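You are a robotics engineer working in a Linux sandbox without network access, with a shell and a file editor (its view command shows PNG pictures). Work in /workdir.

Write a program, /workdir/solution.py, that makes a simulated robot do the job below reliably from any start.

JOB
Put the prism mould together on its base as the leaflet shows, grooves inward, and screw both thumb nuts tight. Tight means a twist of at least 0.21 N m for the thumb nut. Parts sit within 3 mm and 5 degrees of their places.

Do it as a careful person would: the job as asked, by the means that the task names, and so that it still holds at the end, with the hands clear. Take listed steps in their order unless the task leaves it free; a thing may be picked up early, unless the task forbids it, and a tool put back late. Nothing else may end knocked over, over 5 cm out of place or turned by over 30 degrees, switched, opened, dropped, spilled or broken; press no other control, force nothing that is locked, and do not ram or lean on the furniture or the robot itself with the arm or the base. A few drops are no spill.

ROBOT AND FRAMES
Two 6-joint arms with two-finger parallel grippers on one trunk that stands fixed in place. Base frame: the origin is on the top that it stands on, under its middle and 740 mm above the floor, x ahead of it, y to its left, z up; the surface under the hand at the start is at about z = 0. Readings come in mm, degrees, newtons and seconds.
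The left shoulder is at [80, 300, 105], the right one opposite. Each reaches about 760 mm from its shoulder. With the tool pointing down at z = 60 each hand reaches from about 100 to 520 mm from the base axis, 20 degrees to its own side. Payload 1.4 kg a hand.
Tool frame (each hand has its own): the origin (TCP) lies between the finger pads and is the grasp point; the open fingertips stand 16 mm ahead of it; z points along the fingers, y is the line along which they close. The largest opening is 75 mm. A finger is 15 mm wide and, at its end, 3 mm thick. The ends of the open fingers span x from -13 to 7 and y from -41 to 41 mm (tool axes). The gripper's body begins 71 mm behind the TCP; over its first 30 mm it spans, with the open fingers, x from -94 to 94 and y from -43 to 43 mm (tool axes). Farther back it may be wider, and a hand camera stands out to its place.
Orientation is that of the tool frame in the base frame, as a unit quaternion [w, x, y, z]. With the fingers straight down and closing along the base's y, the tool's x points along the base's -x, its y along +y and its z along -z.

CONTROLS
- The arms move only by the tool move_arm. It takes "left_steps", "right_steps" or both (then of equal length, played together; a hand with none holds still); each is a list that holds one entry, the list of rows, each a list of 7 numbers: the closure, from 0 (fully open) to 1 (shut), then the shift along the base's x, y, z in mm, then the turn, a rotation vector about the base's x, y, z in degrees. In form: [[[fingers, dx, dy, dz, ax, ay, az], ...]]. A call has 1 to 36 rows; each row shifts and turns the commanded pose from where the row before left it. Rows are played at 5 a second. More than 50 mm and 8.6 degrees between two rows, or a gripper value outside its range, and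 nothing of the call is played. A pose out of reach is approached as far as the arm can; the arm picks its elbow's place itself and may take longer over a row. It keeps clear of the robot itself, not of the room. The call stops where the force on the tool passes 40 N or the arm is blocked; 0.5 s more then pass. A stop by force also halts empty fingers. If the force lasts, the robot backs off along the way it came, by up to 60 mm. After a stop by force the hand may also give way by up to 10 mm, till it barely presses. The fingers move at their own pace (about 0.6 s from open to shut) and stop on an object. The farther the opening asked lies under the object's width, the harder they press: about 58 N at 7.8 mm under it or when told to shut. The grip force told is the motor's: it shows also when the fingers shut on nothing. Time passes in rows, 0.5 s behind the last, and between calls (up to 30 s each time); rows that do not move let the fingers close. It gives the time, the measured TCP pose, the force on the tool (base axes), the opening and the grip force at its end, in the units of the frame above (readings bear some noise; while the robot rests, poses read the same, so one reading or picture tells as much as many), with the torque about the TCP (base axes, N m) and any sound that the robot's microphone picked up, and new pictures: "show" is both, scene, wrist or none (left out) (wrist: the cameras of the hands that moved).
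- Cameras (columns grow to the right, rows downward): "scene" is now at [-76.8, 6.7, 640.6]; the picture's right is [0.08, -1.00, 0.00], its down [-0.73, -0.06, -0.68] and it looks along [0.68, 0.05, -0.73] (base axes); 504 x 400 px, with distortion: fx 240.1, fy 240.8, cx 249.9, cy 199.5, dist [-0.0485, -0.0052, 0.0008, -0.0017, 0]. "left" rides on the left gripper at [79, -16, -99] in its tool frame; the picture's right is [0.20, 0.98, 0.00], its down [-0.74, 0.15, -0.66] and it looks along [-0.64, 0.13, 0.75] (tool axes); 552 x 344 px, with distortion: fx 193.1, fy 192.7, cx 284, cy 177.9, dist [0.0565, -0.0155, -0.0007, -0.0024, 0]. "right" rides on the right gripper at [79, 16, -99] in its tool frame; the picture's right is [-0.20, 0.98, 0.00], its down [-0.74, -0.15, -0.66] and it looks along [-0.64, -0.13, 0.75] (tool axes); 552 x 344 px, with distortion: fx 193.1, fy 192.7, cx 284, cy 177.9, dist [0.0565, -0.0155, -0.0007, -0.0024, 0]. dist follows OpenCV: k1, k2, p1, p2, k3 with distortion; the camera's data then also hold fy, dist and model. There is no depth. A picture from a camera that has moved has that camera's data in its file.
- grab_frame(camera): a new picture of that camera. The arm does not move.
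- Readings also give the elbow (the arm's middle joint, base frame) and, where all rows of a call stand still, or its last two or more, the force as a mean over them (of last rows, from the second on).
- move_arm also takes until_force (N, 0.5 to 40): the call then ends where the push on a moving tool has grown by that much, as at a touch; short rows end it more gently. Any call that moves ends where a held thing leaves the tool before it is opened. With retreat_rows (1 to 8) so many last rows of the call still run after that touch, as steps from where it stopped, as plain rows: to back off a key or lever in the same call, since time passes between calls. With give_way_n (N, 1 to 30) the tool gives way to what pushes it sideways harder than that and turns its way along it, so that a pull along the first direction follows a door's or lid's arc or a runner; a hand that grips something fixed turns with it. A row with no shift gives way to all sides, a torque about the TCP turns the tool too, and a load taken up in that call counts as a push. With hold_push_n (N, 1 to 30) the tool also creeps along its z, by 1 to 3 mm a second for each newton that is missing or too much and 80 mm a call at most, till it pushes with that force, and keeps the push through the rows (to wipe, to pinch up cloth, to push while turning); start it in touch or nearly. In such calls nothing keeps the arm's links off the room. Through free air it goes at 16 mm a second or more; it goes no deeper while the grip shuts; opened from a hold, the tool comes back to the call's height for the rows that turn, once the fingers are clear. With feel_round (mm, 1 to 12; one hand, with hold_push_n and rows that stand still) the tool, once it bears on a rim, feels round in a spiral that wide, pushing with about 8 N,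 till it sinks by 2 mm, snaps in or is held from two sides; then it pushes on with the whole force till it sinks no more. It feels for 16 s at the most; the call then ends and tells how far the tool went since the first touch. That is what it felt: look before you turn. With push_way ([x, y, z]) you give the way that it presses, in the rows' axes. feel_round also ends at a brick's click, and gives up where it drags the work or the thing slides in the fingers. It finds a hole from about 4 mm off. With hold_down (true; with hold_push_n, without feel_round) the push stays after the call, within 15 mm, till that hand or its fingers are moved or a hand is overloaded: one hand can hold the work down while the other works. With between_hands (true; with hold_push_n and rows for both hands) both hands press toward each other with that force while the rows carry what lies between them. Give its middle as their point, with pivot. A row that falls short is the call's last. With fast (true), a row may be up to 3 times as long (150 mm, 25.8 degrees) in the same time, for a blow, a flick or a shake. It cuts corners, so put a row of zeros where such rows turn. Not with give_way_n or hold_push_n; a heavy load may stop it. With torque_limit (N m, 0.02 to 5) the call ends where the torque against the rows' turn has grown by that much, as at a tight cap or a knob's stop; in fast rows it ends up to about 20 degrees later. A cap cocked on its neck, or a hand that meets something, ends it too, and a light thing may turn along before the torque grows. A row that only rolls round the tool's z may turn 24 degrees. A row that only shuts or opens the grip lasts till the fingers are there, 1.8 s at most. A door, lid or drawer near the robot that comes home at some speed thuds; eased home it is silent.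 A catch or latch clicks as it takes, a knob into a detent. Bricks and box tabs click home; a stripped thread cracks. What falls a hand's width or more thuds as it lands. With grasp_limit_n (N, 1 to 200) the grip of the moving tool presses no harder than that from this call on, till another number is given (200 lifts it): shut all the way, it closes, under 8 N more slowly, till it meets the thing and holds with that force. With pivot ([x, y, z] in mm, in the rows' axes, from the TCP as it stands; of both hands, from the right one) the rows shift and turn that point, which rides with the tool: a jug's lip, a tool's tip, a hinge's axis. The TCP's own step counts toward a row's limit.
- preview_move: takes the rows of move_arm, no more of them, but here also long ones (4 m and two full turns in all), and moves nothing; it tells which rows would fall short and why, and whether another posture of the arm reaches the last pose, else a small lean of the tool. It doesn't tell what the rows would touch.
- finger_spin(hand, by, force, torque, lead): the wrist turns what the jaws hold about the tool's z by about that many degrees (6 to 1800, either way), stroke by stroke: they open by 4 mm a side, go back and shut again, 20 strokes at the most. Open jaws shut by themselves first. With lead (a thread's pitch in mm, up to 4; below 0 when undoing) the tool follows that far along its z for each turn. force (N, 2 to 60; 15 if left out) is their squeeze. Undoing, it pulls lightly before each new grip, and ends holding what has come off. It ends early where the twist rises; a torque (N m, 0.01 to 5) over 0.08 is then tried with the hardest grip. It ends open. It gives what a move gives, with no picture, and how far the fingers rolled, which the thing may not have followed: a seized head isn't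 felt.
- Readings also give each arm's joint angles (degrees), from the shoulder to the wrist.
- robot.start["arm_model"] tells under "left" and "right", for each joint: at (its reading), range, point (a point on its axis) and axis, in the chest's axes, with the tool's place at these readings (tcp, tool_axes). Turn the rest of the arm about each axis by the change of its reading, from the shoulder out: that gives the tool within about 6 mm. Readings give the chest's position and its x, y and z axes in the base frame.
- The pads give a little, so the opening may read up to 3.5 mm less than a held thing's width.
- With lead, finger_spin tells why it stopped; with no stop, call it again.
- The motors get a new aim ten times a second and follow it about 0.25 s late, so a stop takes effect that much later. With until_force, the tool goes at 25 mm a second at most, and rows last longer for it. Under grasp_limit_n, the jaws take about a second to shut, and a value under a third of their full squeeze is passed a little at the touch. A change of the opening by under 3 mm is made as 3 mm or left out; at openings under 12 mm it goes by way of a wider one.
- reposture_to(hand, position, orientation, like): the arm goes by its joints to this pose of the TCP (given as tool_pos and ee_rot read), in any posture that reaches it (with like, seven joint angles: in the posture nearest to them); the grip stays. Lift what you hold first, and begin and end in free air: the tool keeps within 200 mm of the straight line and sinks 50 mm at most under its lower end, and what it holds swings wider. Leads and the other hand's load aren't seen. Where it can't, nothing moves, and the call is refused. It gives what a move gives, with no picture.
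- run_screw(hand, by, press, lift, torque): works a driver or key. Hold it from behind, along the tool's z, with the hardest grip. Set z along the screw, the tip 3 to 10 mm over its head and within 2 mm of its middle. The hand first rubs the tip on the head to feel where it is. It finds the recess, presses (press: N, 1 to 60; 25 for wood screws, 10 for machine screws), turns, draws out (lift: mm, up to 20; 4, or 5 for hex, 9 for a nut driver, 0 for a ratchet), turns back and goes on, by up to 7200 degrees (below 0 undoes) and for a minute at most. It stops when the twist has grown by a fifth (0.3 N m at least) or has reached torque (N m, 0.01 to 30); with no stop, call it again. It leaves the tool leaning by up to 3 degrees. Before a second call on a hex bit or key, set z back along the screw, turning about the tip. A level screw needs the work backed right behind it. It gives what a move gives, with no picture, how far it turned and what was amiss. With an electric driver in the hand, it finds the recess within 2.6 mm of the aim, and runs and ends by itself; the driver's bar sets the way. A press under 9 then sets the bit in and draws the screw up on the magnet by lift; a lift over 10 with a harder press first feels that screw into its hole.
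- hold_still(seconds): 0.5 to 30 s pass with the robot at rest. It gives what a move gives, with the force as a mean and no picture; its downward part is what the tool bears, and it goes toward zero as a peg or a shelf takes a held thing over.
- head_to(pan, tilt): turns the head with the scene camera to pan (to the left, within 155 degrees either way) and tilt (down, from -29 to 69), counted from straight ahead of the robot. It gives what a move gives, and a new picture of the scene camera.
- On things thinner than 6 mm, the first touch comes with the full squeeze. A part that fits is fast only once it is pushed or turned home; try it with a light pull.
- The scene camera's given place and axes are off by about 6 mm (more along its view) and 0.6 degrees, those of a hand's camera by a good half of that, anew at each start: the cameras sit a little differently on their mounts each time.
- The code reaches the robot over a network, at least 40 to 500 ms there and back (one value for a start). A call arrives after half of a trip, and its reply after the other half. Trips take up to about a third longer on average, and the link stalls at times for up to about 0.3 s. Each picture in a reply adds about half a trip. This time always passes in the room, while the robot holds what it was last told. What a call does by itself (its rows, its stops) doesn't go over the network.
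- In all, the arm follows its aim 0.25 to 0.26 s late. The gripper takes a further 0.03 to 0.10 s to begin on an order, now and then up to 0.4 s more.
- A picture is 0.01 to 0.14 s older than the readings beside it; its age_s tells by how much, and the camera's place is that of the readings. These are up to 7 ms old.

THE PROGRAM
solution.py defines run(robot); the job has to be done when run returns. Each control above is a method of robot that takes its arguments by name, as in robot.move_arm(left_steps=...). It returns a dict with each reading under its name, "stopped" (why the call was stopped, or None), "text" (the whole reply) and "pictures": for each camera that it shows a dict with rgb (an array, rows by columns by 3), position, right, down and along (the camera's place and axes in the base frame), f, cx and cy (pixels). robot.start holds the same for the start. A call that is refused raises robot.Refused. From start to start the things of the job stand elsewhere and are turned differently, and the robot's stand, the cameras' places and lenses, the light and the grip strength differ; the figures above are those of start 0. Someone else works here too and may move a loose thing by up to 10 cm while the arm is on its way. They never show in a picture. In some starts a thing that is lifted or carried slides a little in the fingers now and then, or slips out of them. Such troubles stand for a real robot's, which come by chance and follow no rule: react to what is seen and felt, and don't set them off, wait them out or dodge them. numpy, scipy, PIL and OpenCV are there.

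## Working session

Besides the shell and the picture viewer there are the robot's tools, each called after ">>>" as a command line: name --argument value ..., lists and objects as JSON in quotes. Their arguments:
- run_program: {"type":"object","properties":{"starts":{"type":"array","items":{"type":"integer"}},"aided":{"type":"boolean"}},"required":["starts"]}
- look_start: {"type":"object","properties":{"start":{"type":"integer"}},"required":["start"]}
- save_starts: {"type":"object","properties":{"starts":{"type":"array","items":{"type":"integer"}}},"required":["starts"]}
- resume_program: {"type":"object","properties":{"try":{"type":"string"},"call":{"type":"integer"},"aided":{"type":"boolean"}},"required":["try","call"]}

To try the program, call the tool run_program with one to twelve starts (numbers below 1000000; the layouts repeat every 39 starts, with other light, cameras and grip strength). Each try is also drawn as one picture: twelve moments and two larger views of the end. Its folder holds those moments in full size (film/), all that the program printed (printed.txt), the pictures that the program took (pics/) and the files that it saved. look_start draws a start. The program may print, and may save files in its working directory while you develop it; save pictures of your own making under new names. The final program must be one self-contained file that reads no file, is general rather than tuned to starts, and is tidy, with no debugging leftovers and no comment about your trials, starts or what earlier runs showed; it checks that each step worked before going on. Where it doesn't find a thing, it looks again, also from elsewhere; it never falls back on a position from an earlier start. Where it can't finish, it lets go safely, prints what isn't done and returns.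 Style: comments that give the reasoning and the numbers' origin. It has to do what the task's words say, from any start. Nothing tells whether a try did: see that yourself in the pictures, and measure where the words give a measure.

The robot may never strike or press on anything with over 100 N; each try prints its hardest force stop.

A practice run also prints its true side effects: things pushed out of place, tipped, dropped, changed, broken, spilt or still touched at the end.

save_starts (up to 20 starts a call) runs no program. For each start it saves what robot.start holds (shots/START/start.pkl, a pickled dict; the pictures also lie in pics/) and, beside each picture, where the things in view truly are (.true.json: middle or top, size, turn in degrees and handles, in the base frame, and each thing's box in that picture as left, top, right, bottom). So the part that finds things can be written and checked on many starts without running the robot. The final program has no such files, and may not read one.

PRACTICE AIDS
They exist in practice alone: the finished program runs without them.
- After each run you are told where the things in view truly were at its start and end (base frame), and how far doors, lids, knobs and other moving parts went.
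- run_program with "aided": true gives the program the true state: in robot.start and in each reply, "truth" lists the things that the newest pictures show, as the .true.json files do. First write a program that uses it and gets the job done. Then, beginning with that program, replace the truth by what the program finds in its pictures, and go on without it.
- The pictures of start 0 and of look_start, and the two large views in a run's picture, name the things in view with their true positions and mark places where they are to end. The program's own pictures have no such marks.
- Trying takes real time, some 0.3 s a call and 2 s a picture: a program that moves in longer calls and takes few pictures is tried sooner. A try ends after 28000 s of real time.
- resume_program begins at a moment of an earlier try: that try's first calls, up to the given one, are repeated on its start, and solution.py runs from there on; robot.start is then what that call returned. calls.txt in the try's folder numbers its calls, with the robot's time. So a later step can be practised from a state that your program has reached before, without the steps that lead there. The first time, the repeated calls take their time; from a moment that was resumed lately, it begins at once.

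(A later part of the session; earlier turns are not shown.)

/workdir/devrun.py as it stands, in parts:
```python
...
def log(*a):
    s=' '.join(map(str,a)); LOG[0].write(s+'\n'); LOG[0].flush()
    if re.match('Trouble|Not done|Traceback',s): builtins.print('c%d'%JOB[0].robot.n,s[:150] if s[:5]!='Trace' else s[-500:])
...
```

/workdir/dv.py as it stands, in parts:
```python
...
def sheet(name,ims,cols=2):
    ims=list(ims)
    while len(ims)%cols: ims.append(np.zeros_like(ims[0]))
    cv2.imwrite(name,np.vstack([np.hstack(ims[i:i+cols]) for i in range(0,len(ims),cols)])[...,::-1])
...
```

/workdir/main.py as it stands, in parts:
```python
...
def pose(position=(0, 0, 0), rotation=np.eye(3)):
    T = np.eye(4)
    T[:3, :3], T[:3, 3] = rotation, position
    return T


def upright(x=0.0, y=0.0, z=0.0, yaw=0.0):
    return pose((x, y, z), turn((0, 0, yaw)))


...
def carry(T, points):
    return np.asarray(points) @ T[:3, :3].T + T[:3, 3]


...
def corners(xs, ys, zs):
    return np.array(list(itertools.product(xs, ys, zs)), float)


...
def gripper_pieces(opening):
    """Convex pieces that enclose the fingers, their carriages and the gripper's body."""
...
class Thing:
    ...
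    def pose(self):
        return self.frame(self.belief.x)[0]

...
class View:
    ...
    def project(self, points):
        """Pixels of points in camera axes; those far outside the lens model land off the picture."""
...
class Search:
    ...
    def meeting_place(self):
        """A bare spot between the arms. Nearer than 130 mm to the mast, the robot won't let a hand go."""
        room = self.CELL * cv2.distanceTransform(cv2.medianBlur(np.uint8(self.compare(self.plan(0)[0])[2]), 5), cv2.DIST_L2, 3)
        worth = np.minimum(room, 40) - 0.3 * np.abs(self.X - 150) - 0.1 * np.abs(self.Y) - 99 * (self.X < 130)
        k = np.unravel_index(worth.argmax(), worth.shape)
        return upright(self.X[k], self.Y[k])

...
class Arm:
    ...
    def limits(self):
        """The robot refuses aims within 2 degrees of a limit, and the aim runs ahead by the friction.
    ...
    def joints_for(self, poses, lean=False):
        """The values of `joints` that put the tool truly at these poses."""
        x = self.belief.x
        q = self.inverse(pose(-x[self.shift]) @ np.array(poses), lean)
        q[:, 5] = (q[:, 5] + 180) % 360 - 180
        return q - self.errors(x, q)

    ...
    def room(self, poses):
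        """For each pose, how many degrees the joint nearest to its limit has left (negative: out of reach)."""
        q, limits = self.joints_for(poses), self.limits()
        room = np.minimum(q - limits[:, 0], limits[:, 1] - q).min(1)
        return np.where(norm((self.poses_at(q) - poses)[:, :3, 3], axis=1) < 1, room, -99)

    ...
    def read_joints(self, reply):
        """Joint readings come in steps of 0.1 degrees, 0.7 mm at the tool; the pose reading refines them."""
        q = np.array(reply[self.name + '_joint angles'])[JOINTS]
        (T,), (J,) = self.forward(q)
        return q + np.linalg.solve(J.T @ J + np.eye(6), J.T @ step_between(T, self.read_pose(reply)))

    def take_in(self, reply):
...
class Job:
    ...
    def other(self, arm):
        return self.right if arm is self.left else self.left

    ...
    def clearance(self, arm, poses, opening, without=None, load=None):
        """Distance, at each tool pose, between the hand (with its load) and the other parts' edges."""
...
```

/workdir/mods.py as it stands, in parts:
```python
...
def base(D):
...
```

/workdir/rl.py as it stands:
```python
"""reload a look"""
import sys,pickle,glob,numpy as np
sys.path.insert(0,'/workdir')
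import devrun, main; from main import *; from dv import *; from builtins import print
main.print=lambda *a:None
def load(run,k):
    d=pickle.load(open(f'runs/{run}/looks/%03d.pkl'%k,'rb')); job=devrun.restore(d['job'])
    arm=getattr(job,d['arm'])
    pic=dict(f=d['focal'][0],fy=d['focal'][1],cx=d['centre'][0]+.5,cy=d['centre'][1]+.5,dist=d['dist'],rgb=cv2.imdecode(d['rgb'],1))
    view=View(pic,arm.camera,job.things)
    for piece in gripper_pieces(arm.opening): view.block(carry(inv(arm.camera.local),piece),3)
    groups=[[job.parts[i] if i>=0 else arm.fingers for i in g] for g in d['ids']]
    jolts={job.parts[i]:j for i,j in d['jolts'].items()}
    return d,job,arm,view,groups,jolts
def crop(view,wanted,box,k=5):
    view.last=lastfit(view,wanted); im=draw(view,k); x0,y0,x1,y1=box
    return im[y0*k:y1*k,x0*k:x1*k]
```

View /workdir/v/a.png

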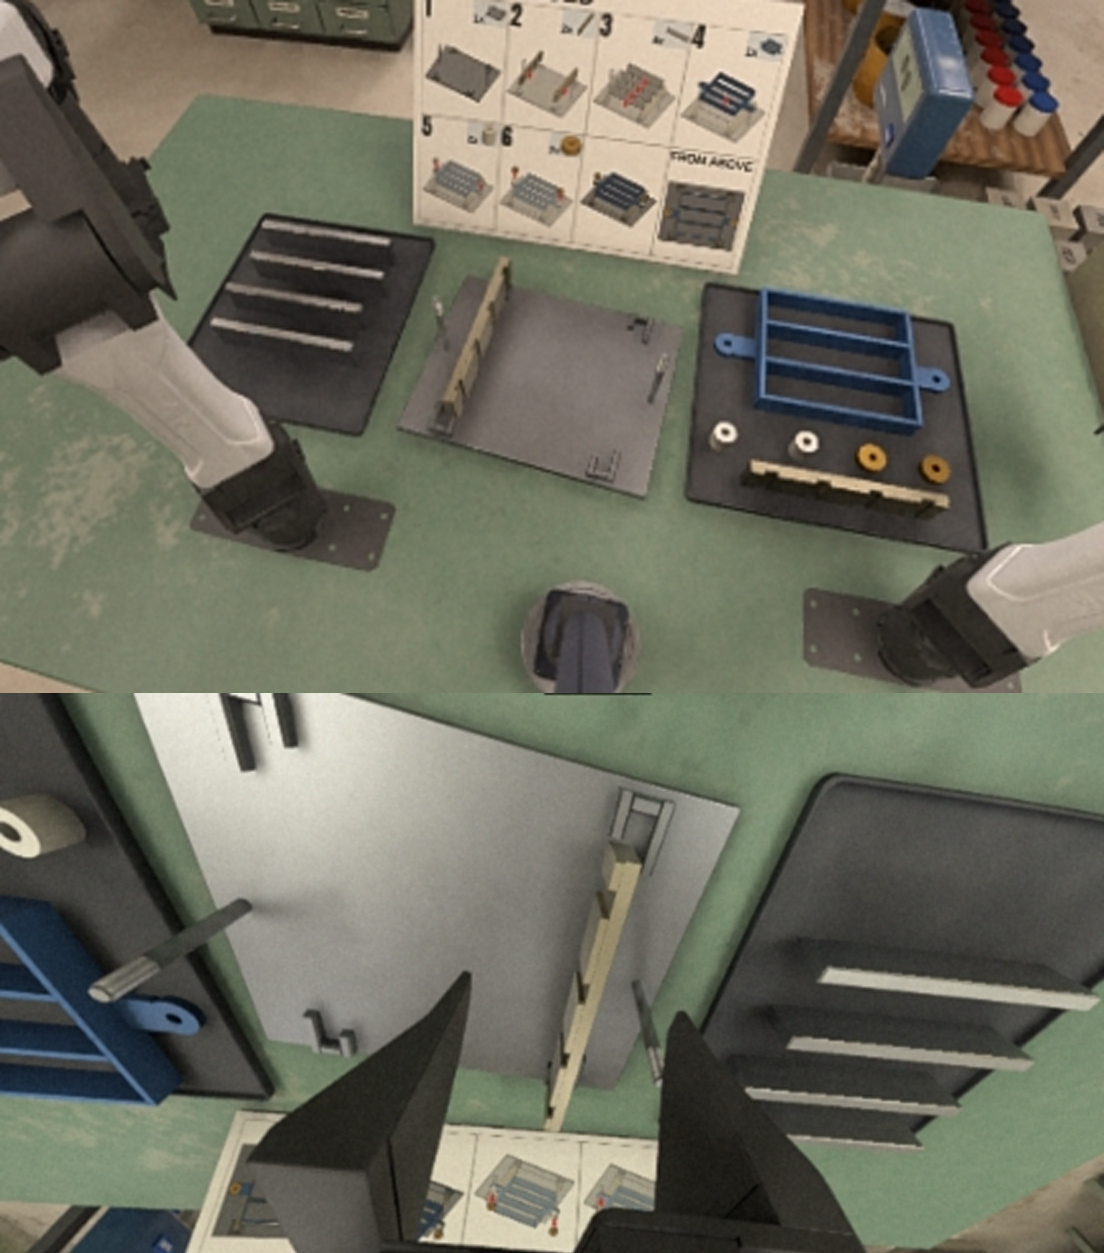

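```bash
cd /workdir; sed -n 236,252p runs/024_start51/dev.txt | cut -c1-190; echo; sed -n 343,357p runs/024_start57/dev.txt | cut -c1-190; echo; sed -n 192,204p runs/024_start49/dev.txt | cut -c1-190; echo; sed -n 478,522p runs/024_start49/dev.txt | cut -c1-190
```

```text
     inch [0.79 2.64 4.06 0.46 0.01 0.15] step [ 0.   -0.56  0.73  0.    0.19  0.  ] short [-0.08 -0.58  0.62  0.01 -0.    0.07]
     inch [-0.22 -1.4   3.34  0.08  0.04 -0.23] step [ 0.   -0.58  0.62  0.    0.18  0.11] short [ 0.04  0.   -0.27 -0.   -0.07 -0.18]
     inch [-0.31  0.8   5.3   0.66  0.21 -0.14] step [ 0.    0.   -0.27  0.   -0.16 -0.19] short [ 0.05  0.    0.07  0.09  0.29 -0.19]
     inch [ 0.1  -1.12  3.34  0.22  0.1   0.07] step [ 0.    0.    0.17  0.    0.17 -0.21] short [ 0.06  0.   -0.19 -0.03 -0.03  0.16]
     inch [ 0.89  1.38  6.04  0.76 -0.1   0.09] step [ 0.    0.   -0.23  0.   -0.17  0.13] short [-0.03 -0.03  0.28  0.09 -0.09  0.1 ]
  touch [ 0.62  1.2  -1.55 -0.11  0.5   0.1 ]
    [59 c250 t652 r] [ 0.4 -0.2 -0.1  0.1  0.  -0. ] | b25:0.79 p77:0.70 p91:0.85 w52:0.68 w85:0.77 w42:0.85 w100:0.78 H536:0.85
  entered [-13.77 -13.94] [ 0.89 -0.53 38.15 -0.04  0.15  0.19] [1.8, 4.0, -2.0]
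  down [25.2  31.87] [ 0.46 -0.64 28.54  1.65 -1.76  0.17] [-1.2, -0.4, 15.7]
  down [24.34 32.18] [-0.13 -0.3  28.26  1.94 -1.94  0.26] [-3.1, -2.0, 15.3]
  down [23.33 33.02] [-0.06 -0.26 28.17  2.4  -2.14  0.27] [-3.9, -4.2, 17.7]
Trouble: the hopper does not go down to its seat
      jolt hopper [ 0.88  0.01 -0.08  0.06  2.4  -0.01] -38.5 297.7
    [60 c255 t670 r] [ 0.6 -0.2  0.4 -0.  -0.2 -0.1] | H531:0.86 n66:0.89 c53:0.86 c39:0.78
  down [-0.65 -0.6 ] [-2.12 -0.13 -0.62  0.01  0.36  0.11] [0.0, -0.8, 5.0]
found base [284.3   81.02   0.  ] 1.2
found hopper [ 351.56 -230.49    3.99] -0.2

     inch [-0.65 -0.98  8.01  0.76 -0.45 -0.24] step [ 0.   -0.29 -0.37  0.    0.13 -0.11] short [-0.06  0.67 -0.36  0.13 -0.19 -0.25]
     inch [ 0.04 -0.94  6.95  0.83 -0.48 -0.25] step [ 0.    0.58 -0.21  0.    0.   -0.24] short [ 0.1   0.57 -0.44  0.31  0.04 -0.18]
     inch [ 0.1  -0.25  3.59  0.65 -0.2   0.32] step [ 0.    0.29  0.    0.   -0.2  -0.27] short [ 0.03 -0.19  0.02  0.    0.06  0.31]
     inch [-0.01 -0.14  3.9   0.66 -0.23  0.14] step [0.  0.  0.  0.  0.  0.3] short [-0.06  0.04 -0.    0.04 -0.08  0.09]
  touch [ 0.05  0.09 -2.78  0.05  0.32  0.12]
    [72 c340 t713 r] [ 0.5 -0.4  0.   0.  -0.1 -0. ] | b33:0.73 p87:0.71 p100:0.85 w38:0.82 w68:0.68 w61:0.83 w92:0.80 H547:0.85
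  entered [-15.39 -15.64] [ 0.72 -0.14 36.48 -0.04  0.26  0.11] [3.5, 3.3, -3.5]
  down [24.59 32.22] [-0.08  0.66 28.41  1.76 -1.5   0.1 ] [-1.7, -1.4, 13.7]
  down [23.32 33.25] [-0.06  0.73 28.29  2.28 -1.95  0.06] [-3.8, -2.4, 15.1]
  down [22.92 33.82] [ 0.04  0.64 28.37  2.51 -2.17  0.09] [-4.1, -2.7, 16.8]
Trouble: the hopper does not go down to its seat
      jolt hopper [ 0.8   0.05 -0.25 -0.11  2.59 -0.01] -61.9 300.4
    [73 c345 t729 r] [ 1.2  0.7  0.9  0.1 -0.3  0.1] | H535:0.86 n65:0.85 c49:0.85 c36:0.83
  down [ 0.06 -0.41] [-0.39  0.69 -0.17 -0.12  0.27  0.18] [0.0, 0.8, 1.5]
found base [360.58  39.92  -0.  ] -3.8

  align [ 1.35 -1.76  6.03  0.02 -0.28 -0.  ] short [-0.17 -0.32  0.13  0.38 -0.23 -0.2 ]
     inch [ 0.32  0.56  2.7   0.39 -0.09  0.13] step [0.   0.   0.25 0.   0.   0.  ] short [ 0.09 -0.01 -0.52  0.36 -0.1  -0.04]
     inch [ 0.56 -0.73  3.81 -0.14 -0.22  0.15] step [ 0.   -0.49  0.   -0.14 -0.18 -0.12] short [ 0.03 -0.19 -0.05  0.1   0.05 -0.12]
  touch [-0.61  0.09 -3.23  1.03  0.76  0.06]
    [46 c191 t440 l] [ 0.2  0.2 -0.   0.1 -0.1  0. ] | b140:0.77 p294:0.85 p69:0.77 w169:0.77 w130:0.88 W88:0.64
  entered [-13.41 -13.32] [ 0.39 -0.07 26.64  0.02 -0.09  0.12] [1.9, -2.4, -4.5]
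  down [6.58 6.69] [-1.73  1.49  6.64  0.04  0.06 -0.07] [0.0, -0.3, 9.6]
  down [6.21 6.51] [-1.61  2.24  6.36  0.12  0.15  0.09] [-2.2, -1.0, 11.9]
  down [6.25 6.94] [-2.09  2.59  6.6   0.26  0.14 -0.01] [-1.1, -0.7, 15.2]
Trouble: the wall does not go down to its seat
      jolt wall [-0.03 -0.06  3.   -0.31 -0.32 -0.11] 24.6 34.6
    [47 c197 t458 l] [ 0.1  0.1  0.2  0.  -0.   0. ] | w189:0.67 W94:0.67
  down [2.87 1.88] [-0.95  0.12  2.37  0.34 -0.13 -0.  ] [-0.9, 3.6, 6.3]

choose left nut 0 1093.0279924677518 0.020059467865255788
choose right nut 0 0.012502527371674833 0.030181951574374866
      jolt nut [-2.67 -1.36 -0.05 -0.    0.    0.12] 26.4 31.3
    [117 c490 t1213 r] [ 0.1 -0.   0.2 -0.  -0.1 -0. ] | n56:0.86
    [118 c492 t1216 r] [ 0.1 -0.1  0.2 -0.  -0.  -0. ] | n60:0.87
    [119 c494 t1219 r] [ 0.1 -0.   0.2 -0.  -0.1 -0. ] | n66:0.88
  grasp miss [ 0.04 -0.07  1.38 -0.12 -0.15  0.27]
  closed 26.4 50.5
    [120 c497 t1224 r] [ 0.  0.  0. -0. -0. -0.] | N41:0.89
  held [-0.26  0.07 -0.96  0.12  0.09 -0.01] [0.2, 0.2, 0.1]
      jolt nut [ 2.84 -0.07  0.16 -0.09  0.96  0.03] -9.0 16.9
    [121 c499 t1230 r] [-0.  0.  0.  0. -0. -0.] | N42:0.74
  down [8.51 8.51] [-2.15  0.07  8.51  0.42  0.    0.59] [-6.1, -3.1, 13.7]
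  down [7.49 7.49] [-2.02  1.    7.49  0.9  -0.48  0.53] [-5.3, -4.5, 16.1]
   TEXT 503 move_arm ['stopped in row 5 (right hand): the arm was blocked (hand on something outside); the commanded pose is now the measured one']
STOP right stopped in row 5 (right hand): the arm was blocked (hand on something outside); the commanded pose is now the measured one [0.27, -0.23, 0.0] [73.9, 7.7, 0.0, 119.3, 50.8, 92.8, 3
Trouble: stopped in row 5 (right hand): the arm was blocked (hand on something outside); the commanded pose is now the measured one
    [122 c506 t1244 r] [ 0. -0.  0.  0.  0.  0.] | N42:0.90
  down [-1.24 -1.24] [ 3.19 -0.96 -1.24 -0.1  -0.65  0.1 ] [-1.2, -1.6, 10.5]
found base [276.78  86.71   0.  ] -7.0
found nut [ 237.45 -332.11    3.99] 0.2
    [123 c516 t1264 l] [ 0.2  0.1 -0.7  0.2 -0.2 -0. ] | b245:0.83 p68:0.74 p86:0.61 w23:0.79 w38:0.37 w105:0.62 w139:0.80 h656:0.87 c43:0.79 c17:0.80 n61:0.86 F102:0.82
    [124 c519 t1278 r] [ 0.   0.2 -0.7 -0.2 -0.  -0. ] | b257:0.87 p75:0.76 p103:0.73 w19:0.84 w36:0.51 w103:0.67 w132:0.79 h620:0.88 c11:0.89 c54:0.88 F104:0.85
STEP ('nut', 1)
choose left nut 0 1093.0301859179067 0.3092832994294142
choose right nut 0 0.005639479520645592 1093.0246751183881
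choose left nut 0 1093.0301859179067 0.019969010720588775
choose right nut 0 0.005639479520645592 0.030655779650012177
    [125 c521 t1286 r] [ 0.6 -0.1  0.1 -0.  -0.1  0. ] | n57:0.85 F104:0.90
    [126 c523 t1290 r] [ 0.1 -0.   0.2  0.  -0.   0. ] | n63:0.89
    [127 c525 t1293 r] [ 0.1 -0.1  0.1 -0.  -0.   0. ] | n67:0.89
  grasp miss [-0.09 -0.4   0.47 -0.05 -0.15  0.12]
  closed 25.2 50.9
    [128 c529 t1300 r] [-0.  0.  0. -0. -0. -0.] | N39:0.89
  held [-0.27  0.04 -0.36  0.06 -0.01 -0.  ] [1.8, -0.1, -0.9]
      jolt nut [-0.66 -0.01  2.35  0.05 -1.13  0.01] 1.9 13.4
    [129 c531 t1306 r] [-0. -0.  0. -0.  0.  0.] | N41:0.65
  down [9.07 9.07] [-0.73 -0.57  9.07  0.43 -0.1  -0.22] [-5.7, -2.9, 15.4]
  down [7.99 7.99] [-0.64 -0.16  7.99  0.84 -0.39 -0.07] [-5.6, -4.9, 16.8]
   TEXT 535 move_arm ['stopped in row 5 (right hand): the arm was blocked (hand on something outside); the commanded pose is now the measured one']
STOP right stopped in row 5 (right hand): the arm was blocked (hand on something outside); the commanded pose is now the measured one [0.26, -0.22, 0.01] [73.6, 8.9, 0.0, 117.4, 54.1, 92.5, 
Trouble: stopped in row 5 (right hand): the arm was blocked (hand on something outside); the commanded pose is now the measured one
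      jolt nut [-0.4  -0.02  1.47 -0.   -3.95  0.  ] -2.3 24.2
    [130 c538 t1320 r] [ 0. -0.  0.  0.  0. -0.] | N41:0.90
  down [-0.39 -0.39] [ 0.5   1.15 -0.39  0.1  -0.08  0.04] [1.3, 0.0, 8.5]
```

```bash
cd /workdir; for s in 49 54 56; do grep -B5 "Trouble: a pose was out" runs/024_start$s/dev.txt | cut -c1-330; echo; done
```

```text
choose right plate 12 1093.097287831664 1094.0228068387066
    [2 c13 t46 l] [ 1.6 -1.3 -1.7 -0.4  0.1 -0.1] | p134:0.88 w220:0.73 w176:0.75 w184:0.76 F102:0.81
      face 76.7 51.8
   TEXT 15 move_arm ["left hand out of reach, approached as far as the arm can: row 4 (row 4: the arm would meet the robot's body; short by 5.0 mm and 0.0 degrees)"]
STOP left a pose was out of reach [-0.03, 0.03, 0.02] [-8.7, -32.6, 0.0, 140.3, 71.7, 90.2, -101.2]
Trouble: a pose was out of reach

    [173 c814 t1814 r] [ 1.  -0.9  0.1 -0.1 -0.1 -0.1] | b98:0.84 p124:0.76 w66:0.88 w114:0.66 w62:0.78 h458:0.89 c32:0.75 n55:0.89
  stroke 8 nut 82.72008114162273 off [ -0.03  -0.42 -18.83]
  closed 26.5 57.1
   TEXT 818 move_arm ['right hand out of reach, approached as far as the arm can: row 1 (row 1: joint 6 at its end (1 is at the shoulder); short by 2.0 mm and 5.0 degrees)']
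STOP right a pose was out of reach [0.19, 0.02, -0.09] [46.2, 25.0, 0.0, 79.5, 77.2, 89.1, -115.9]
Trouble: a pose was out of reach
--
    [179 c862 t1917 r] [ 0.4 -0.2 -0.  -0.  -0.1 -0. ] | b252:0.87 p89:0.68 p115:0.86 w91:0.84 w64:0.77 w31:0.74 h415:0.83 c30:0.75 c27:0.74 n60:0.82 n36:0.78
  stroke 9 nut 82.68761486526617 off [ -0.45  -0.43 -18.12]
  closed 26.5 57.1
   TEXT 865 move_arm ['right hand out of reach, approached as far as the arm can: row 1 (row 1: joint 6 at its end (1 is at the shoulder); short by 1.0 mm and 4.0 degrees)']
STOP right a pose was out of reach [0.44, -0.17, -0.14] [45.9, 25.6, 0.0, 78.7, 78.0, 88.5, -115.5]
Trouble: a pose was out of reach

STEP ('collar', 1)
choose left collar 2 1.919979489419973 1.6329224016381017
choose right collar 0 0.009803125542148829 1093.0406722962746
   TEXT 326 move_arm ['left hand out of reach, approached as far as the arm can: row 26 (row 26: joint 4 at its end (1 is at the shoulder); short by 4.0 mm and 0.0 degrees)']
STOP left a pose was out of reach [-0.01, -0.01, -0.07] [57.9, 55.7, 0.0, 18.0, 85.8, 90.3, 1.2]
Trouble: a pose was out of reach
```

```bash
cd /workdir; grep -n "stroke" runs/024_start54/dev.txt | awk '{printf "%s ", $3}'; echo; sed -n 715,724p runs/024_start54/dev.txt | cut -c1-150; cat > t35.py <<'E'
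from rl import *
d,job,arm,view,groups,jolts=load('024_start54',173)
nut=job.placed['nut',-1]
centre = upright(*nut.pose[:2, 3], NUT_SEAT + 18)
poses = np.array([centre @ upright(yaw=yaw) @ FINGERS_DOWN for yaw in np.arange(0, 360, 15)])
print(np.c_[arm.joints_for(poses),arm.room(poses)].round(1)); print(arm.belief.x[arm.offset],arm.limits().T)
print(job.arc(arm,nut)[[0,-1]],job.arc(arm,nut,1.25)[[0,-1]])
d,job,arm,view,groups,jolts=load('024_start49',121)
print(job.meeting_place[:3,3],job.base.pose[:3,3],arm.pose[:3,3])
E
python t35.py
```

```text
9 9 9 9 8 8 8 8 9 9 9 9 9 9 9 9 9 9 9 9 9 9 9 9 9 9 9 9 9 9 9 9 9 9 9 8 32 32 32 32 32 32 32 32 32 32 32 8 32 9 32 9 32 
    twist 0.44 [-1.41 -0.63  1.81 -1.49 -0.47  2.75] -76.9 25.2
    twist 0.46 [-1.44  0.67 -0.52 -1.72 -0.5   1.96] -79.0 25.2
TIGHT left 189.26925509078885
    [172 c808 t1785 r] [ 0.   0.2 -0.4  0.1 -0.  -0. ] | b218:0.85 p74:0.79 p95:0.86 w85:0.76 w54:0.80 w24:0.78 h395:0.85 c25:0.84 c18:0.75 n55:0.87 n
    [173 c814 t1814 r] [ 1.  -0.9  0.1 -0.1 -0.1 -0.1] | b98:0.84 p124:0.76 w66:0.88 w114:0.66 w62:0.78 h458:0.89 c32:0.75 n55:0.89
  stroke 8 nut 82.72008114162273 off [ -0.03  -0.42 -18.83]
  closed 26.5 57.1
   TEXT 818 move_arm ['right hand out of reach, approached as far as the arm can: row 1 (row 1: joint 6 at its end (1 is at the shoulder); short by 2.
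STOP right a pose was out of reach [0.19, 0.02, -0.09] [46.2, 25.0, 0.0, 79.5, 77.2, 89.1, -115.9]
Trouble: a pose was out of reach
[[  36.5   39.8   56.8   85.5   88.3   34.2   -1.3]
 [  37.8   41.6   53.7   86.8   88.3   20.5   -2.6]
 [  39.2   42.7   51.8   87.6   88.3    6.9   -3.4]
 [  40.7   42.9   51.5   87.8   88.3   -6.6   -3.6]
 [  42.1   42.1   52.8   87.2   88.3  -20.2   -3. ]
 [  43.5   40.6   55.5   86.1   88.3  -33.8   -1.9]
 [  44.6   38.3   59.2   84.6   88.3  -47.6   -0.4]
 [  45.6   35.7   63.6   82.8   88.3  -61.7    1.4]
 [  46.2   32.8   68.2   81.1   88.3  -76.1    3.1]
 [  46.5   29.8   72.8   79.5   88.3  -90.8    4.7]
 [  46.3   27.    77.    78.    88.3 -106.     6.2]
 [  45.7   24.4   80.7   76.8   88.3 -121.6   -7.4]
 [  44.6   22.3   83.8   75.9   88.3 -137.7  -23.5]
 [  43.2   20.7   85.9   75.3   88.3 -154.1  -39.9]
 [  41.5   19.8   87.1   74.9   88.3 -170.8  -56.6]
 [  39.7   19.7   87.3   74.9   88.3  172.4  -58.2]
 [  37.9   20.3   86.5   75.1   88.3  155.6  -41.4]
 [  36.3   21.6   84.7   75.6   88.3  139.1  -24.9]
 [  35.1   23.5   82.    76.4   88.3  122.9   -8.7]
 [  34.3   25.9   78.5   77.5   88.3  107.1    6.7]
 [  34.    28.7   74.4   78.9   88.3   91.7    5.3]
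 [  34.1   31.6   70.    80.5   88.3   76.8    3.7]
 [  34.6   34.6   65.3   82.2   88.3   62.3    2. ]
 [  35.4   37.3   60.8   83.9   88.3   48.1    0.3]]
[ 0.23  0.03 -0.28 -1.97  1.69  2.4 ] [[-144.2  -84.2   30.   -84.2    5.8 -114.2]
 [ 169.2  114.2  171.2   84.2  174.2  114.2]]
[[ 34.95  35.98  63.05  83.05  88.31  55.18]
 [ 34.33  25.94  78.5   77.51  88.31 107.07]] [[ 35.24  36.9   61.57  83.63  88.31  50.47]
 [ 34.61  24.88  80.04  77.02  88.31 113.59]]
[130. -62.   0.] [277.69  85.81   0.01] [123.42 -58.74  43.41]
```

View /workdir/runs/024_start49/looks/121.jpg

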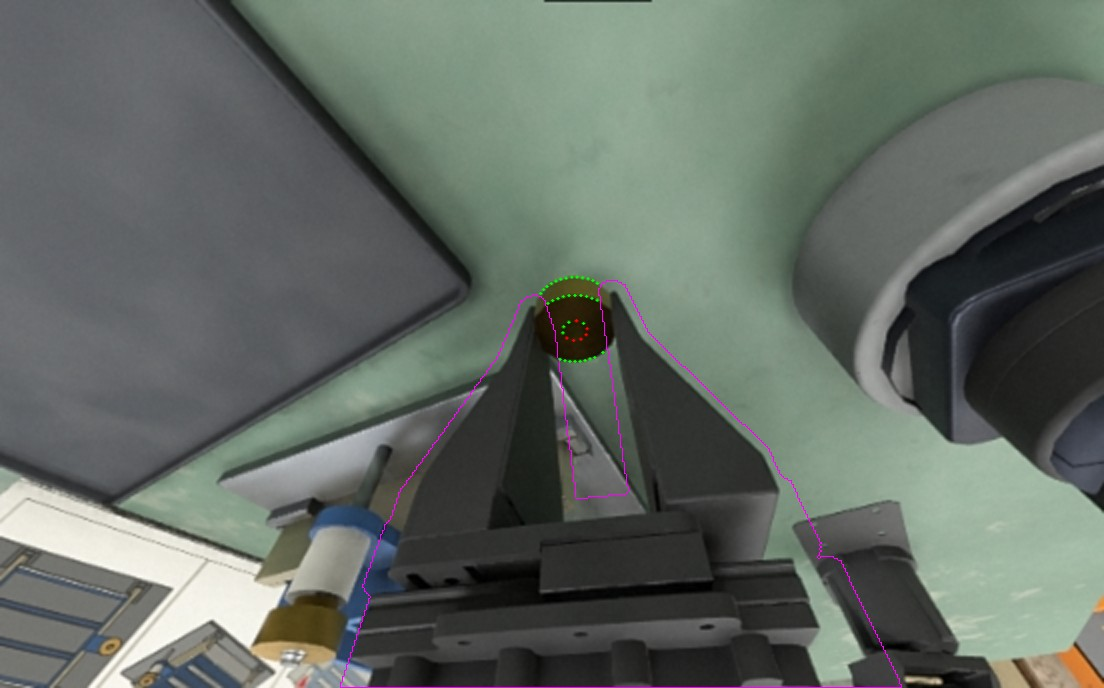

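```bash
cd /workdir; sed -n 523,548p runs/024_start49/dev.txt | grep -v "^found\|inch" | cut -c1-150; grep -n "down" runs/024_start49/dev.txt | sed -n 20,32p | cut -c1-120; cat > t35.py <<'E'
import pickle,numpy as np
L=pickle.load(open('runs/024_start49/log.pkl','rb'))
for i in list(range(494,505))+list(range(531,536)):
    k,kw,r=L[i]
    print(i+1,k,r.get('right_tool_pos'),r.get('right_ee_rot'),r.get('right_force'),r.get('right_torque'),r.get('right_joint angles'))
E
python t35.py
```

```text
    [131 c548 t1340 l] [ 0.1  0.2 -0.6  0.2 -0.2 -0. ] | b257:0.83 p59:0.74 p85:0.68 w20:0.82 w37:0.30 w105:0.65 w133:0.79 h636:0.87 c42:0.80 c17:0.80
    [132 c551 t1354 r] [-0.2 -0.  -0.9 -0.2 -0.   0.1] | b260:0.87 p75:0.75 p100:0.72 w19:0.85 w36:0.53 w103:0.67 w131:0.75 h614:0.88 c12:0.84 c54:0.8
STEP ('nut', 1)
choose left nut 0 1093.0287531322688 0.29308960280365726
choose right nut 0 0.010644266792570058 1093.0242857581652
choose left nut 0 1093.0287531322688 0.020125696036338504
choose right nut 0 0.010644266792570058 0.03138732851251016
    [133 c553 t1362 r] [ 0.5 -0.1  0.1 -0.  -0.1  0. ] | n56:0.85 F104:0.90
    [134 c555 t1366 r] [ 0.   0.1  0.1  0.  -0.   0. ] | n62:0.88
    [135 c557 t1369 r] [ 0.  -0.1  0.  -0.  -0.   0. ] | n66:0.89
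  grasp miss [ 2.28 -0.98  2.01 -0.31 -0.8  -0.34]
  closed 25.2 50.6
    [136 c564 t1381 r] [ 0.  0.  0. -0. -0. -0.] | N39:0.90
  held [-2.71  0.04 -1.91  0.08 -0.74  0.01] [0.6, 0.7, -1.1]
    [137 c566 t1387 r] [-0.  0.  0.  0. -0. -0.] | N39:0.70
  down [2.29 2.29] [-0.21 -0.79  2.29  0.26  0.26 -0.01] [1.2, -0.1, 11.7]
  down [2.31 2.31] [-0.5  -1.05  2.31  0.17  0.22 -0.11] [0.4, 0.5, 13.2]
choose left nut 0 0.020123397962068967 0.30839486421982937
choose right nut 0 0.032664141330568434 1093.0241551740305
    [138 c575 t1412 l] [-0.5  3.  -0.6  0.2  0.  -0. ] | n51:0.78 F102:0.88
    [139 c577 t1415 l] [ 0.1 -0.3 -0.7  0.2  0.   0. ] | n59:0.84
    [140 c579 t1419 l] [ 0.7  0.2 -0.6  0.1  0.   0. ] | n63:0.83
  grasp miss [-0.13  0.31  0.81 -0.26  0.11 -0.02]
  closed 26.6 50.2
491:  down [7.49 7.49] [-2.02  1.    7.49  0.9  -0.48  0.53] [-5.3, -4.5, 16.1]
496:  down [-1.24 -1.24] [ 3.19 -0.96 -1.24 -0.1  -0.65  0.1 ] [-1.2, -1.6, 10.5]
515:  down [9.07 9.07] [-0.73 -0.57  9.07  0.43 -0.1  -0.22] [-5.7, -2.9, 15.4]
516:  down [7.99 7.99] [-0.64 -0.16  7.99  0.84 -0.39 -0.07] [-5.6, -4.9, 16.8]
522:  down [-0.39 -0.39] [ 0.5   1.15 -0.39  0.1  -0.08  0.04] [1.3, 0.0, 8.5]
540:  down [2.29 2.29] [-0.21 -0.79  2.29  0.26  0.26 -0.01] [1.2, -0.1, 11.7]
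541:  down [2.31 2.31] [-0.5  -1.05  2.31  0.17  0.22 -0.11] [0.4, 0.5, 13.2]
569:  down [-1.5 -1.5] [ 1.24  0.15 -1.5  -0.18 -0.34 -0.1 ] [0.1, -2.0, 8.1]
495 move_arm [230.9, -332.9, 22.6] [-0.01, 0.083, 0.996, -0.02] [0.9, 1.2, -1.0] [-0.01, 0.02, -0.01] [-8.9, -5.9, 0.0, 134.4, 52.5, 92.4, 0.7]
496 move_arm [231.9, -333.3, 49.3] [-0.005, 0.084, 0.996, -0.02] [0.6, 1.1, -0.2] [0.01, -0.02, -0.02] [-8.9, -8.6, 0.0, 130.1, 58.9, 92.4, 0.7]
497 move_arm [231.9, -333.4, 49.3] [-0.005, 0.084, 0.996, -0.02] [0.2, 0.2, 0.1] [0.02, 0.01, -0.07] [-8.9, -8.6, 0.0, 130.1, 58.9, 92.4, 0.7]
498 move_arm [129.6, -59.8, 44.5] [0.005, -0.576, 0.817, -0.015] [-0.3, -0.2, -1.9] [0.03, 0.01, -0.02] [74.3, 8.2, 0.0, 114.5, 57.9, 91.7, 3.9]
499 move_arm [129.7, -59.9, 44.6] [0.005, -0.576, 0.817, -0.015] [0.8, 0.5, -0.3] [0.03, -0.02, -0.04] [74.3, 8.2, 0.0, 114.5, 57.9, 91.7, 3.9]
500 move_arm [134.3, -60.7, 29.3] [0.014, -0.581, 0.813, -0.015] [-1.4, -2.3, 2.6] [0.42, -0.29, -0.03] [73.8, 8.8, 0.0, 117.4, 53.6, 92.3, 2.7]
501 move_arm [135.8, -60.3, 26.9] [0.02, -0.578, 0.816, -0.012] [-6.1, -3.1, 13.7] [1.28, -1.24, 0.36] [73.6, 8.5, 0.0, 118.2, 52.3, 92.5, 3.0]
502 move_arm [135.8, -59.4, 25.7] [0.026, -0.577, 0.816, -0.011] [-5.3, -4.5, 16.1] [1.46, -1.39, 0.28] [73.8, 8.2, 0.0, 118.7, 51.5, 92.8, 3.2]
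503 move_arm [135.6, -58.8, 25.5] [0.03, -0.579, 0.815, -0.006] [-0.9, -0.2, 2.5] [0.27, -0.23, 0.0] [73.9, 7.7, 0.0, 119.3, 50.8, 92.8, 3.0]
504 reposture_to [136.0, -58.8, 25.4] [0.03, -0.578, 0.815, -0.006] [-2.1, -2.0, 1.5] [0.2, -0.25, 0.05] [73.8, 7.7, 0.0, 119.3, 50.7, 92.7, 3.0]
505 move_arm [233.0, -335.8, 46.9] [-0.002, 0.081, 0.997, -0.019] [-1.2, -0.1, -0.8] [0.05, 0.01, 0.01] [-9.5, -8.6, 0.0, 130.6, 58.0, 92.2, -0.2]
532 move_arm [133.3, -63.9, 32.1] [-0.002, -0.576, 0.817, -0.024] [-0.5, -1.2, 1.3] [0.29, -0.2, -0.01] [73.5, 9.8, 0.0, 116.0, 56.1, 92.0, 3.2]
533 move_arm [135.2, -63.7, 30.3] [0.004, -0.575, 0.818, -0.024] [-5.7, -2.9, 15.4] [1.39, -1.2, 0.18] [73.4, 9.6, 0.0, 116.5, 55.2, 92.4, 3.2]
534 move_arm [135.2, -63.3, 29.0] [0.008, -0.576, 0.817, -0.022] [-5.6, -4.9, 16.8] [1.5, -1.29, 0.12] [73.5, 9.3, 0.0, 117.0, 54.5, 92.6, 3.2]
535 move_arm [134.8, -63.0, 29.1] [0.011, -0.576, 0.817, -0.019] [0.2, -0.2, 1.9] [0.26, -0.22, 0.01] [73.6, 8.9, 0.0, 117.4, 54.1, 92.5, 3.2]
536 reposture_to [134.4, -63.3, 29.4] [0.01, -0.576, 0.817, -0.019] [-0.1, -2.2, 0.1] [0.11, -0.1, -0.04] [73.6, 8.9, 0.0, 117.4, 54.2, 92.5, 3.2]
```

```bash
cd /workdir; cat > t35.py <<'E'
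from rl import *
L=pickle.load(open('runs/024_start49/log.pkl','rb'))
for k,cs in ((121,(500,501,502)),(129,(532,533,534)),(137,(567,568,569))):
    d,job,arm,view,groups,jolts=load('024_start49',k)
    h=job.placed['hopper',0]
    for c in cs:
        r=L[c-1][2]; arm.aim=arm.read_joints(r); arm.take_in(r); T=arm.pose
        pts=carry(inv(T)@h.pose,corners((-75,75),(-85,85),[28]))
        pl=carry(inv(T)@job.placed['plate',-1].pose,corners((-95,95),(-6,6),[40]))
        F=T[:3,:3].T@r['right_force']; M=T[:3,:3].T@r['right_torque']
        print(c,T[:3,3],'hopper',pts[norm(pts,axis=1).argmin()],'plate',pl[norm(pl,axis=1).argmin()],'F',F,'M',M,job.clearance(arm,[T],27,without=arm.held))
E
python t35.py
```

```text
500 [129.32 -59.76  27.96] hopper [-88.6  -36.69 -48.59] plate [-76.38 -17.81 -20.88] F [ 2.59  0.57 -2.64] M [ 0.13 -0.49  0.03] [18.81]
501 [130.81 -59.42  25.57] hopper [-88.77 -34.78 -49.75] plate [-76.03 -15.92 -22.26] F [  4.6    4.71 -13.83] M [ 0.72 -1.62 -0.38] [18.99]
502 [130.8  -58.61  24.36] hopper [-88.58 -35.24 -49.91] plate [-75.55 -16.27 -22.63] F [  5.41   3.4  -16.33] M [ 0.8  -1.85 -0.31] [17.97]
532 [128.27 -62.78  30.86] hopper [-91.39 -35.49 -49.  ] plate [-79.92 -16.85 -20.79] F [ 1.32  0.07 -1.27] M [ 0.09 -0.34  0.01] [20.47]
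533 [130.17 -62.63  29.03] hopper [-91.11 -33.87 -49.72] plate [-79.34 -15.07 -21.75] F [  4.86   4.37 -15.34] M [ 0.65 -1.72 -0.18] [20.05]
534 [130.15 -62.29  27.75] hopper [-91.12 -34.35 -50.18] plate [-79.17 -15.45 -22.35] F [  6.56   3.56 -16.79] M [ 0.7  -1.85 -0.12] [19.75]
567 [129.86 -64.36  25.25] hopper [-92.69 -33.97 -53.53] plate [-80.88 -15.32 -25.46] F [ 0.21 -0.3   0.6 ] M [-0.01  0.    0.01] [16.12]
568 [128.84 -64.69  18.8 ] hopper [-93.4  -35.   -59.69] plate [-81.54 -16.26 -31.71] F [ -0.25  -1.1  -11.71] M [-0.13 -0.06 -0.02] [10.14]
569 [128.74 -64.67  18.58] hopper [-93.47 -34.98 -59.9 ] plate [-81.59 -16.23 -31.93] F [ -0.53  -0.15 -13.2 ] M [-0.15 -0.02 -0.03] [9.94]
```

```bash
cd /workdir; for d in runs/021_* runs/022_*; do echo $d; grep -n "W[0-9]*:0\|F[0-9]*:0" $d/dev.txt | tail -9 | cut -c1-90 | head -5; done 2>/dev/null | head -40; ls runs/022_start*/film | head -20
```

```text
runs/021_start47
runs/021_start48
runs/022_start0
109:    [24 c103 t221 l] [0.  0.4 0.2 0.2 0.  0. ] | b377:0.87 p186:0.85 p230:0.84 F102:0.
110:    [25 c106 t234 r] [-0.4 -0.6 -0.2 -0.2  0.2  0.1] | b386:0.87 p234:0.86 p190:0.84 F
111:    [26 c109 t244 l] [ 0.3  0.3 -0.4 -0.   0.1  0. ] | f132:0.81 f92:0.77 F102:0.80
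112:    [27 c113 t254 r] [ 1.  -0.1  0.4  0.3 -0.4 -0.1] | h365:0.89 n45:0.81 n44:0.80 c48
113:    [28 c117 t265 l] [-0.4  0.5 -0.2  0.   0.  -0. ] | b116:0.88 p60:0.82 p55:0.76 F10
runs/022_start1
294:    [84 c321 t747 l] [ 0. -0.  0.  0. -0. -0.] | F88:0.89
296:    [85 c324 t756 l] [-0.3  0.  -0.2  0.1 -0.2 -0.1] | b99:0.86 p84:0.89 w54:0.87 F88:
299:    [86 c327 t767 l] [-0. -0. -0.  0. -0. -0.] | W58:0.90
308:    [87 c337 t788 l] [ 0.2  0.2 -0.1  0.2 -0.2  0. ] | b320:0.85 p168:0.80 p218:0.81 w
309:    [88 c340 t800 r] [ 0.  -0.1 -0.2 -0.1  0.  -0.1] | b310:0.86 p200:0.74 p169:0.80 w
runs/022_start3
267:    [74 c274 t765 l] [ 0.2  0.3  0.1  0.1 -0.1  0.1] | f125:0.90 f165:0.60 F103:0.88
272:    [77 c283 t783 l] [ 0.1  0.  -0.1 -0.   0.   0. ] | F87:0.89 f143:0.69
274:    [78 c285 t792 l] [-0.2  0.1 -0.3  0.1 -0.2 -0.1] | b104:0.86 p82:0.88 w37:0.82 F87
277:    [79 c287 t803 l] [ 0.   0.  -0.1 -0.   0.   0. ] | W58:0.91 f142:0.72
287:    [80 c297 t827 l] [ 0.3  0.1 -0.5  0.1 -0.2  0. ] | b344:0.86 p170:0.81 p220:0.81 w
runs/022_start42
346:    [113 c446 t1120 l] [ 0.  0.  0. -0.  0. -0.] | F102:0.88
347:    [114 c450 t1130 r] [ 0.2  0.2  0.5  0.2 -0.2 -0. ] | h551:0.89 n61:0.79 n51:0.78 c
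348:    [115 c454 t1142 l] [ 0.2 -0.1 -0.2 -0.  -0.1  0. ] | b277:0.85 p65:0.82 p86:0.82 w
349:    [116 c458 t1155 r] [ 0.3  0.3 -0.6  0.  -0.1  0. ] | h559:0.89 n63:0.81 c47:0.90 c
350:    [117 c462 t1165 l] [-0.  0.  0. -0. -0. -0.] | F102:0.89
runs/022_start0/film:
00_0s.png
01_16s.png
02_42s.png
03_63s.png
04_82s.png
05_100s.png
06_127s.png
07_151s.png
08_182s.png
09_214s.png
10_266s.png
11_314s.png

runs/022_start1/film:
00_0s.png
01_36s.png
02_76s.png
03_113s.png
04_167s.png
```

```bash
cd /workdir; cat > t35.py <<'E'
from rl import *
ims=[]
for k in (80,):
  for run,k in (('022_start1',84),('022_start1',85)):
    d,job,arm,view,groups,jolts=load(run,k)
    o=job.other(arm); im=cv2.resize(view.rgb,None,fx=2,fy=2,interpolation=cv2.INTER_CUBIC)
    im=(255*(im/255.)**0.6).astype(np.uint8)
    for piece in gripper_pieces(o.opening):
        P=carry(inv(arm.camera.pose)@o.pose,piece)
        if P[:,2].min()>10: cv2.polylines(im,[cv2.convexHull((view.project(P)*2).round().astype(np.int32))],True,(255,0,0),1)
    ims.append(im)
sheet('v/a.png',ims,1)
E
python t35.py
```

```text
(no output)
```

View /workdir/v/a.png

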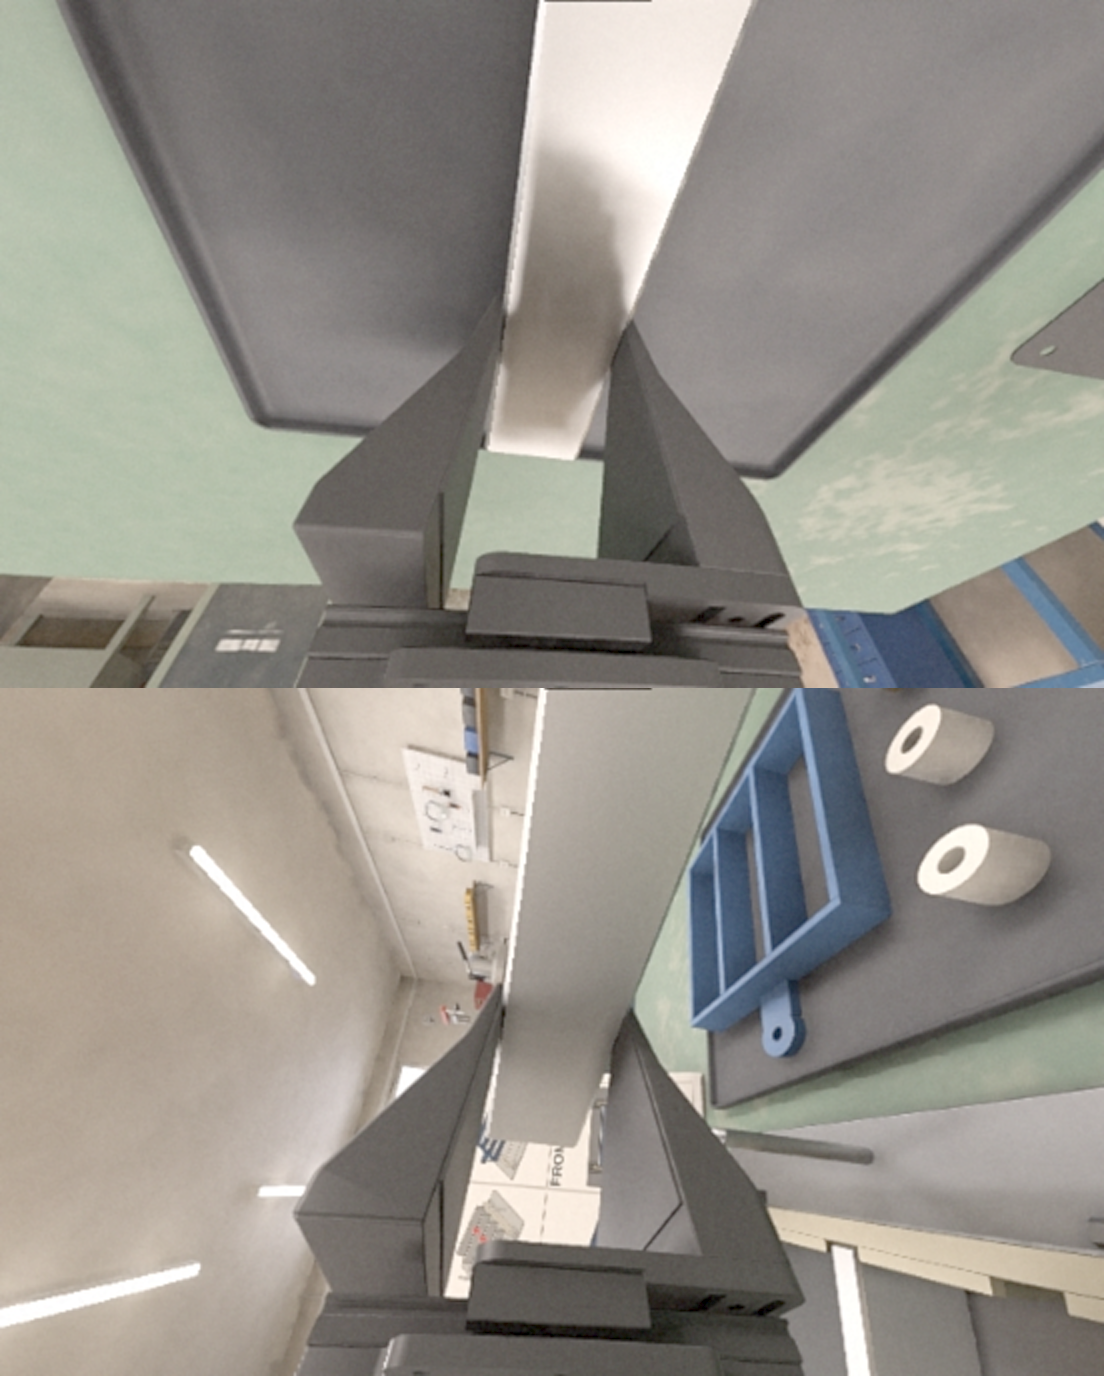

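```bash
cd /workdir; python - <<'E'
import cv2,glob,numpy as np
fs=sorted(glob.glob('runs/024_start49/film/*.png')); print(fs, cv2.imread(fs[0]).shape)
ims=[cv2.imread(f) for f in fs]
cv2.imwrite('v/a.png',np.vstack([np.hstack([ims[i] for i in r]) for r in ((1,3),(7,8))]))
E
```

```text
['runs/024_start49/film/00_0s.png', 'runs/024_start49/film/01_51s.png', 'runs/024_start49/film/02_116s.png', 'runs/024_start49/film/03_189s.png', 'runs/024_start49/film/04_302s.png', 'runs/024_start49/film/05_472s.png', 'runs/024_start49/film/06_721s.png', 'runs/024_start49/film/07_887s.png', 'runs/024_start49/film/08_1102s.png', 'runs/024_start49/film/09_1325s.png', 'runs/024_start49/film/10_1647s.png', 'runs/024_start49/film/11_1969s.png'] (400, 640, 3)
```

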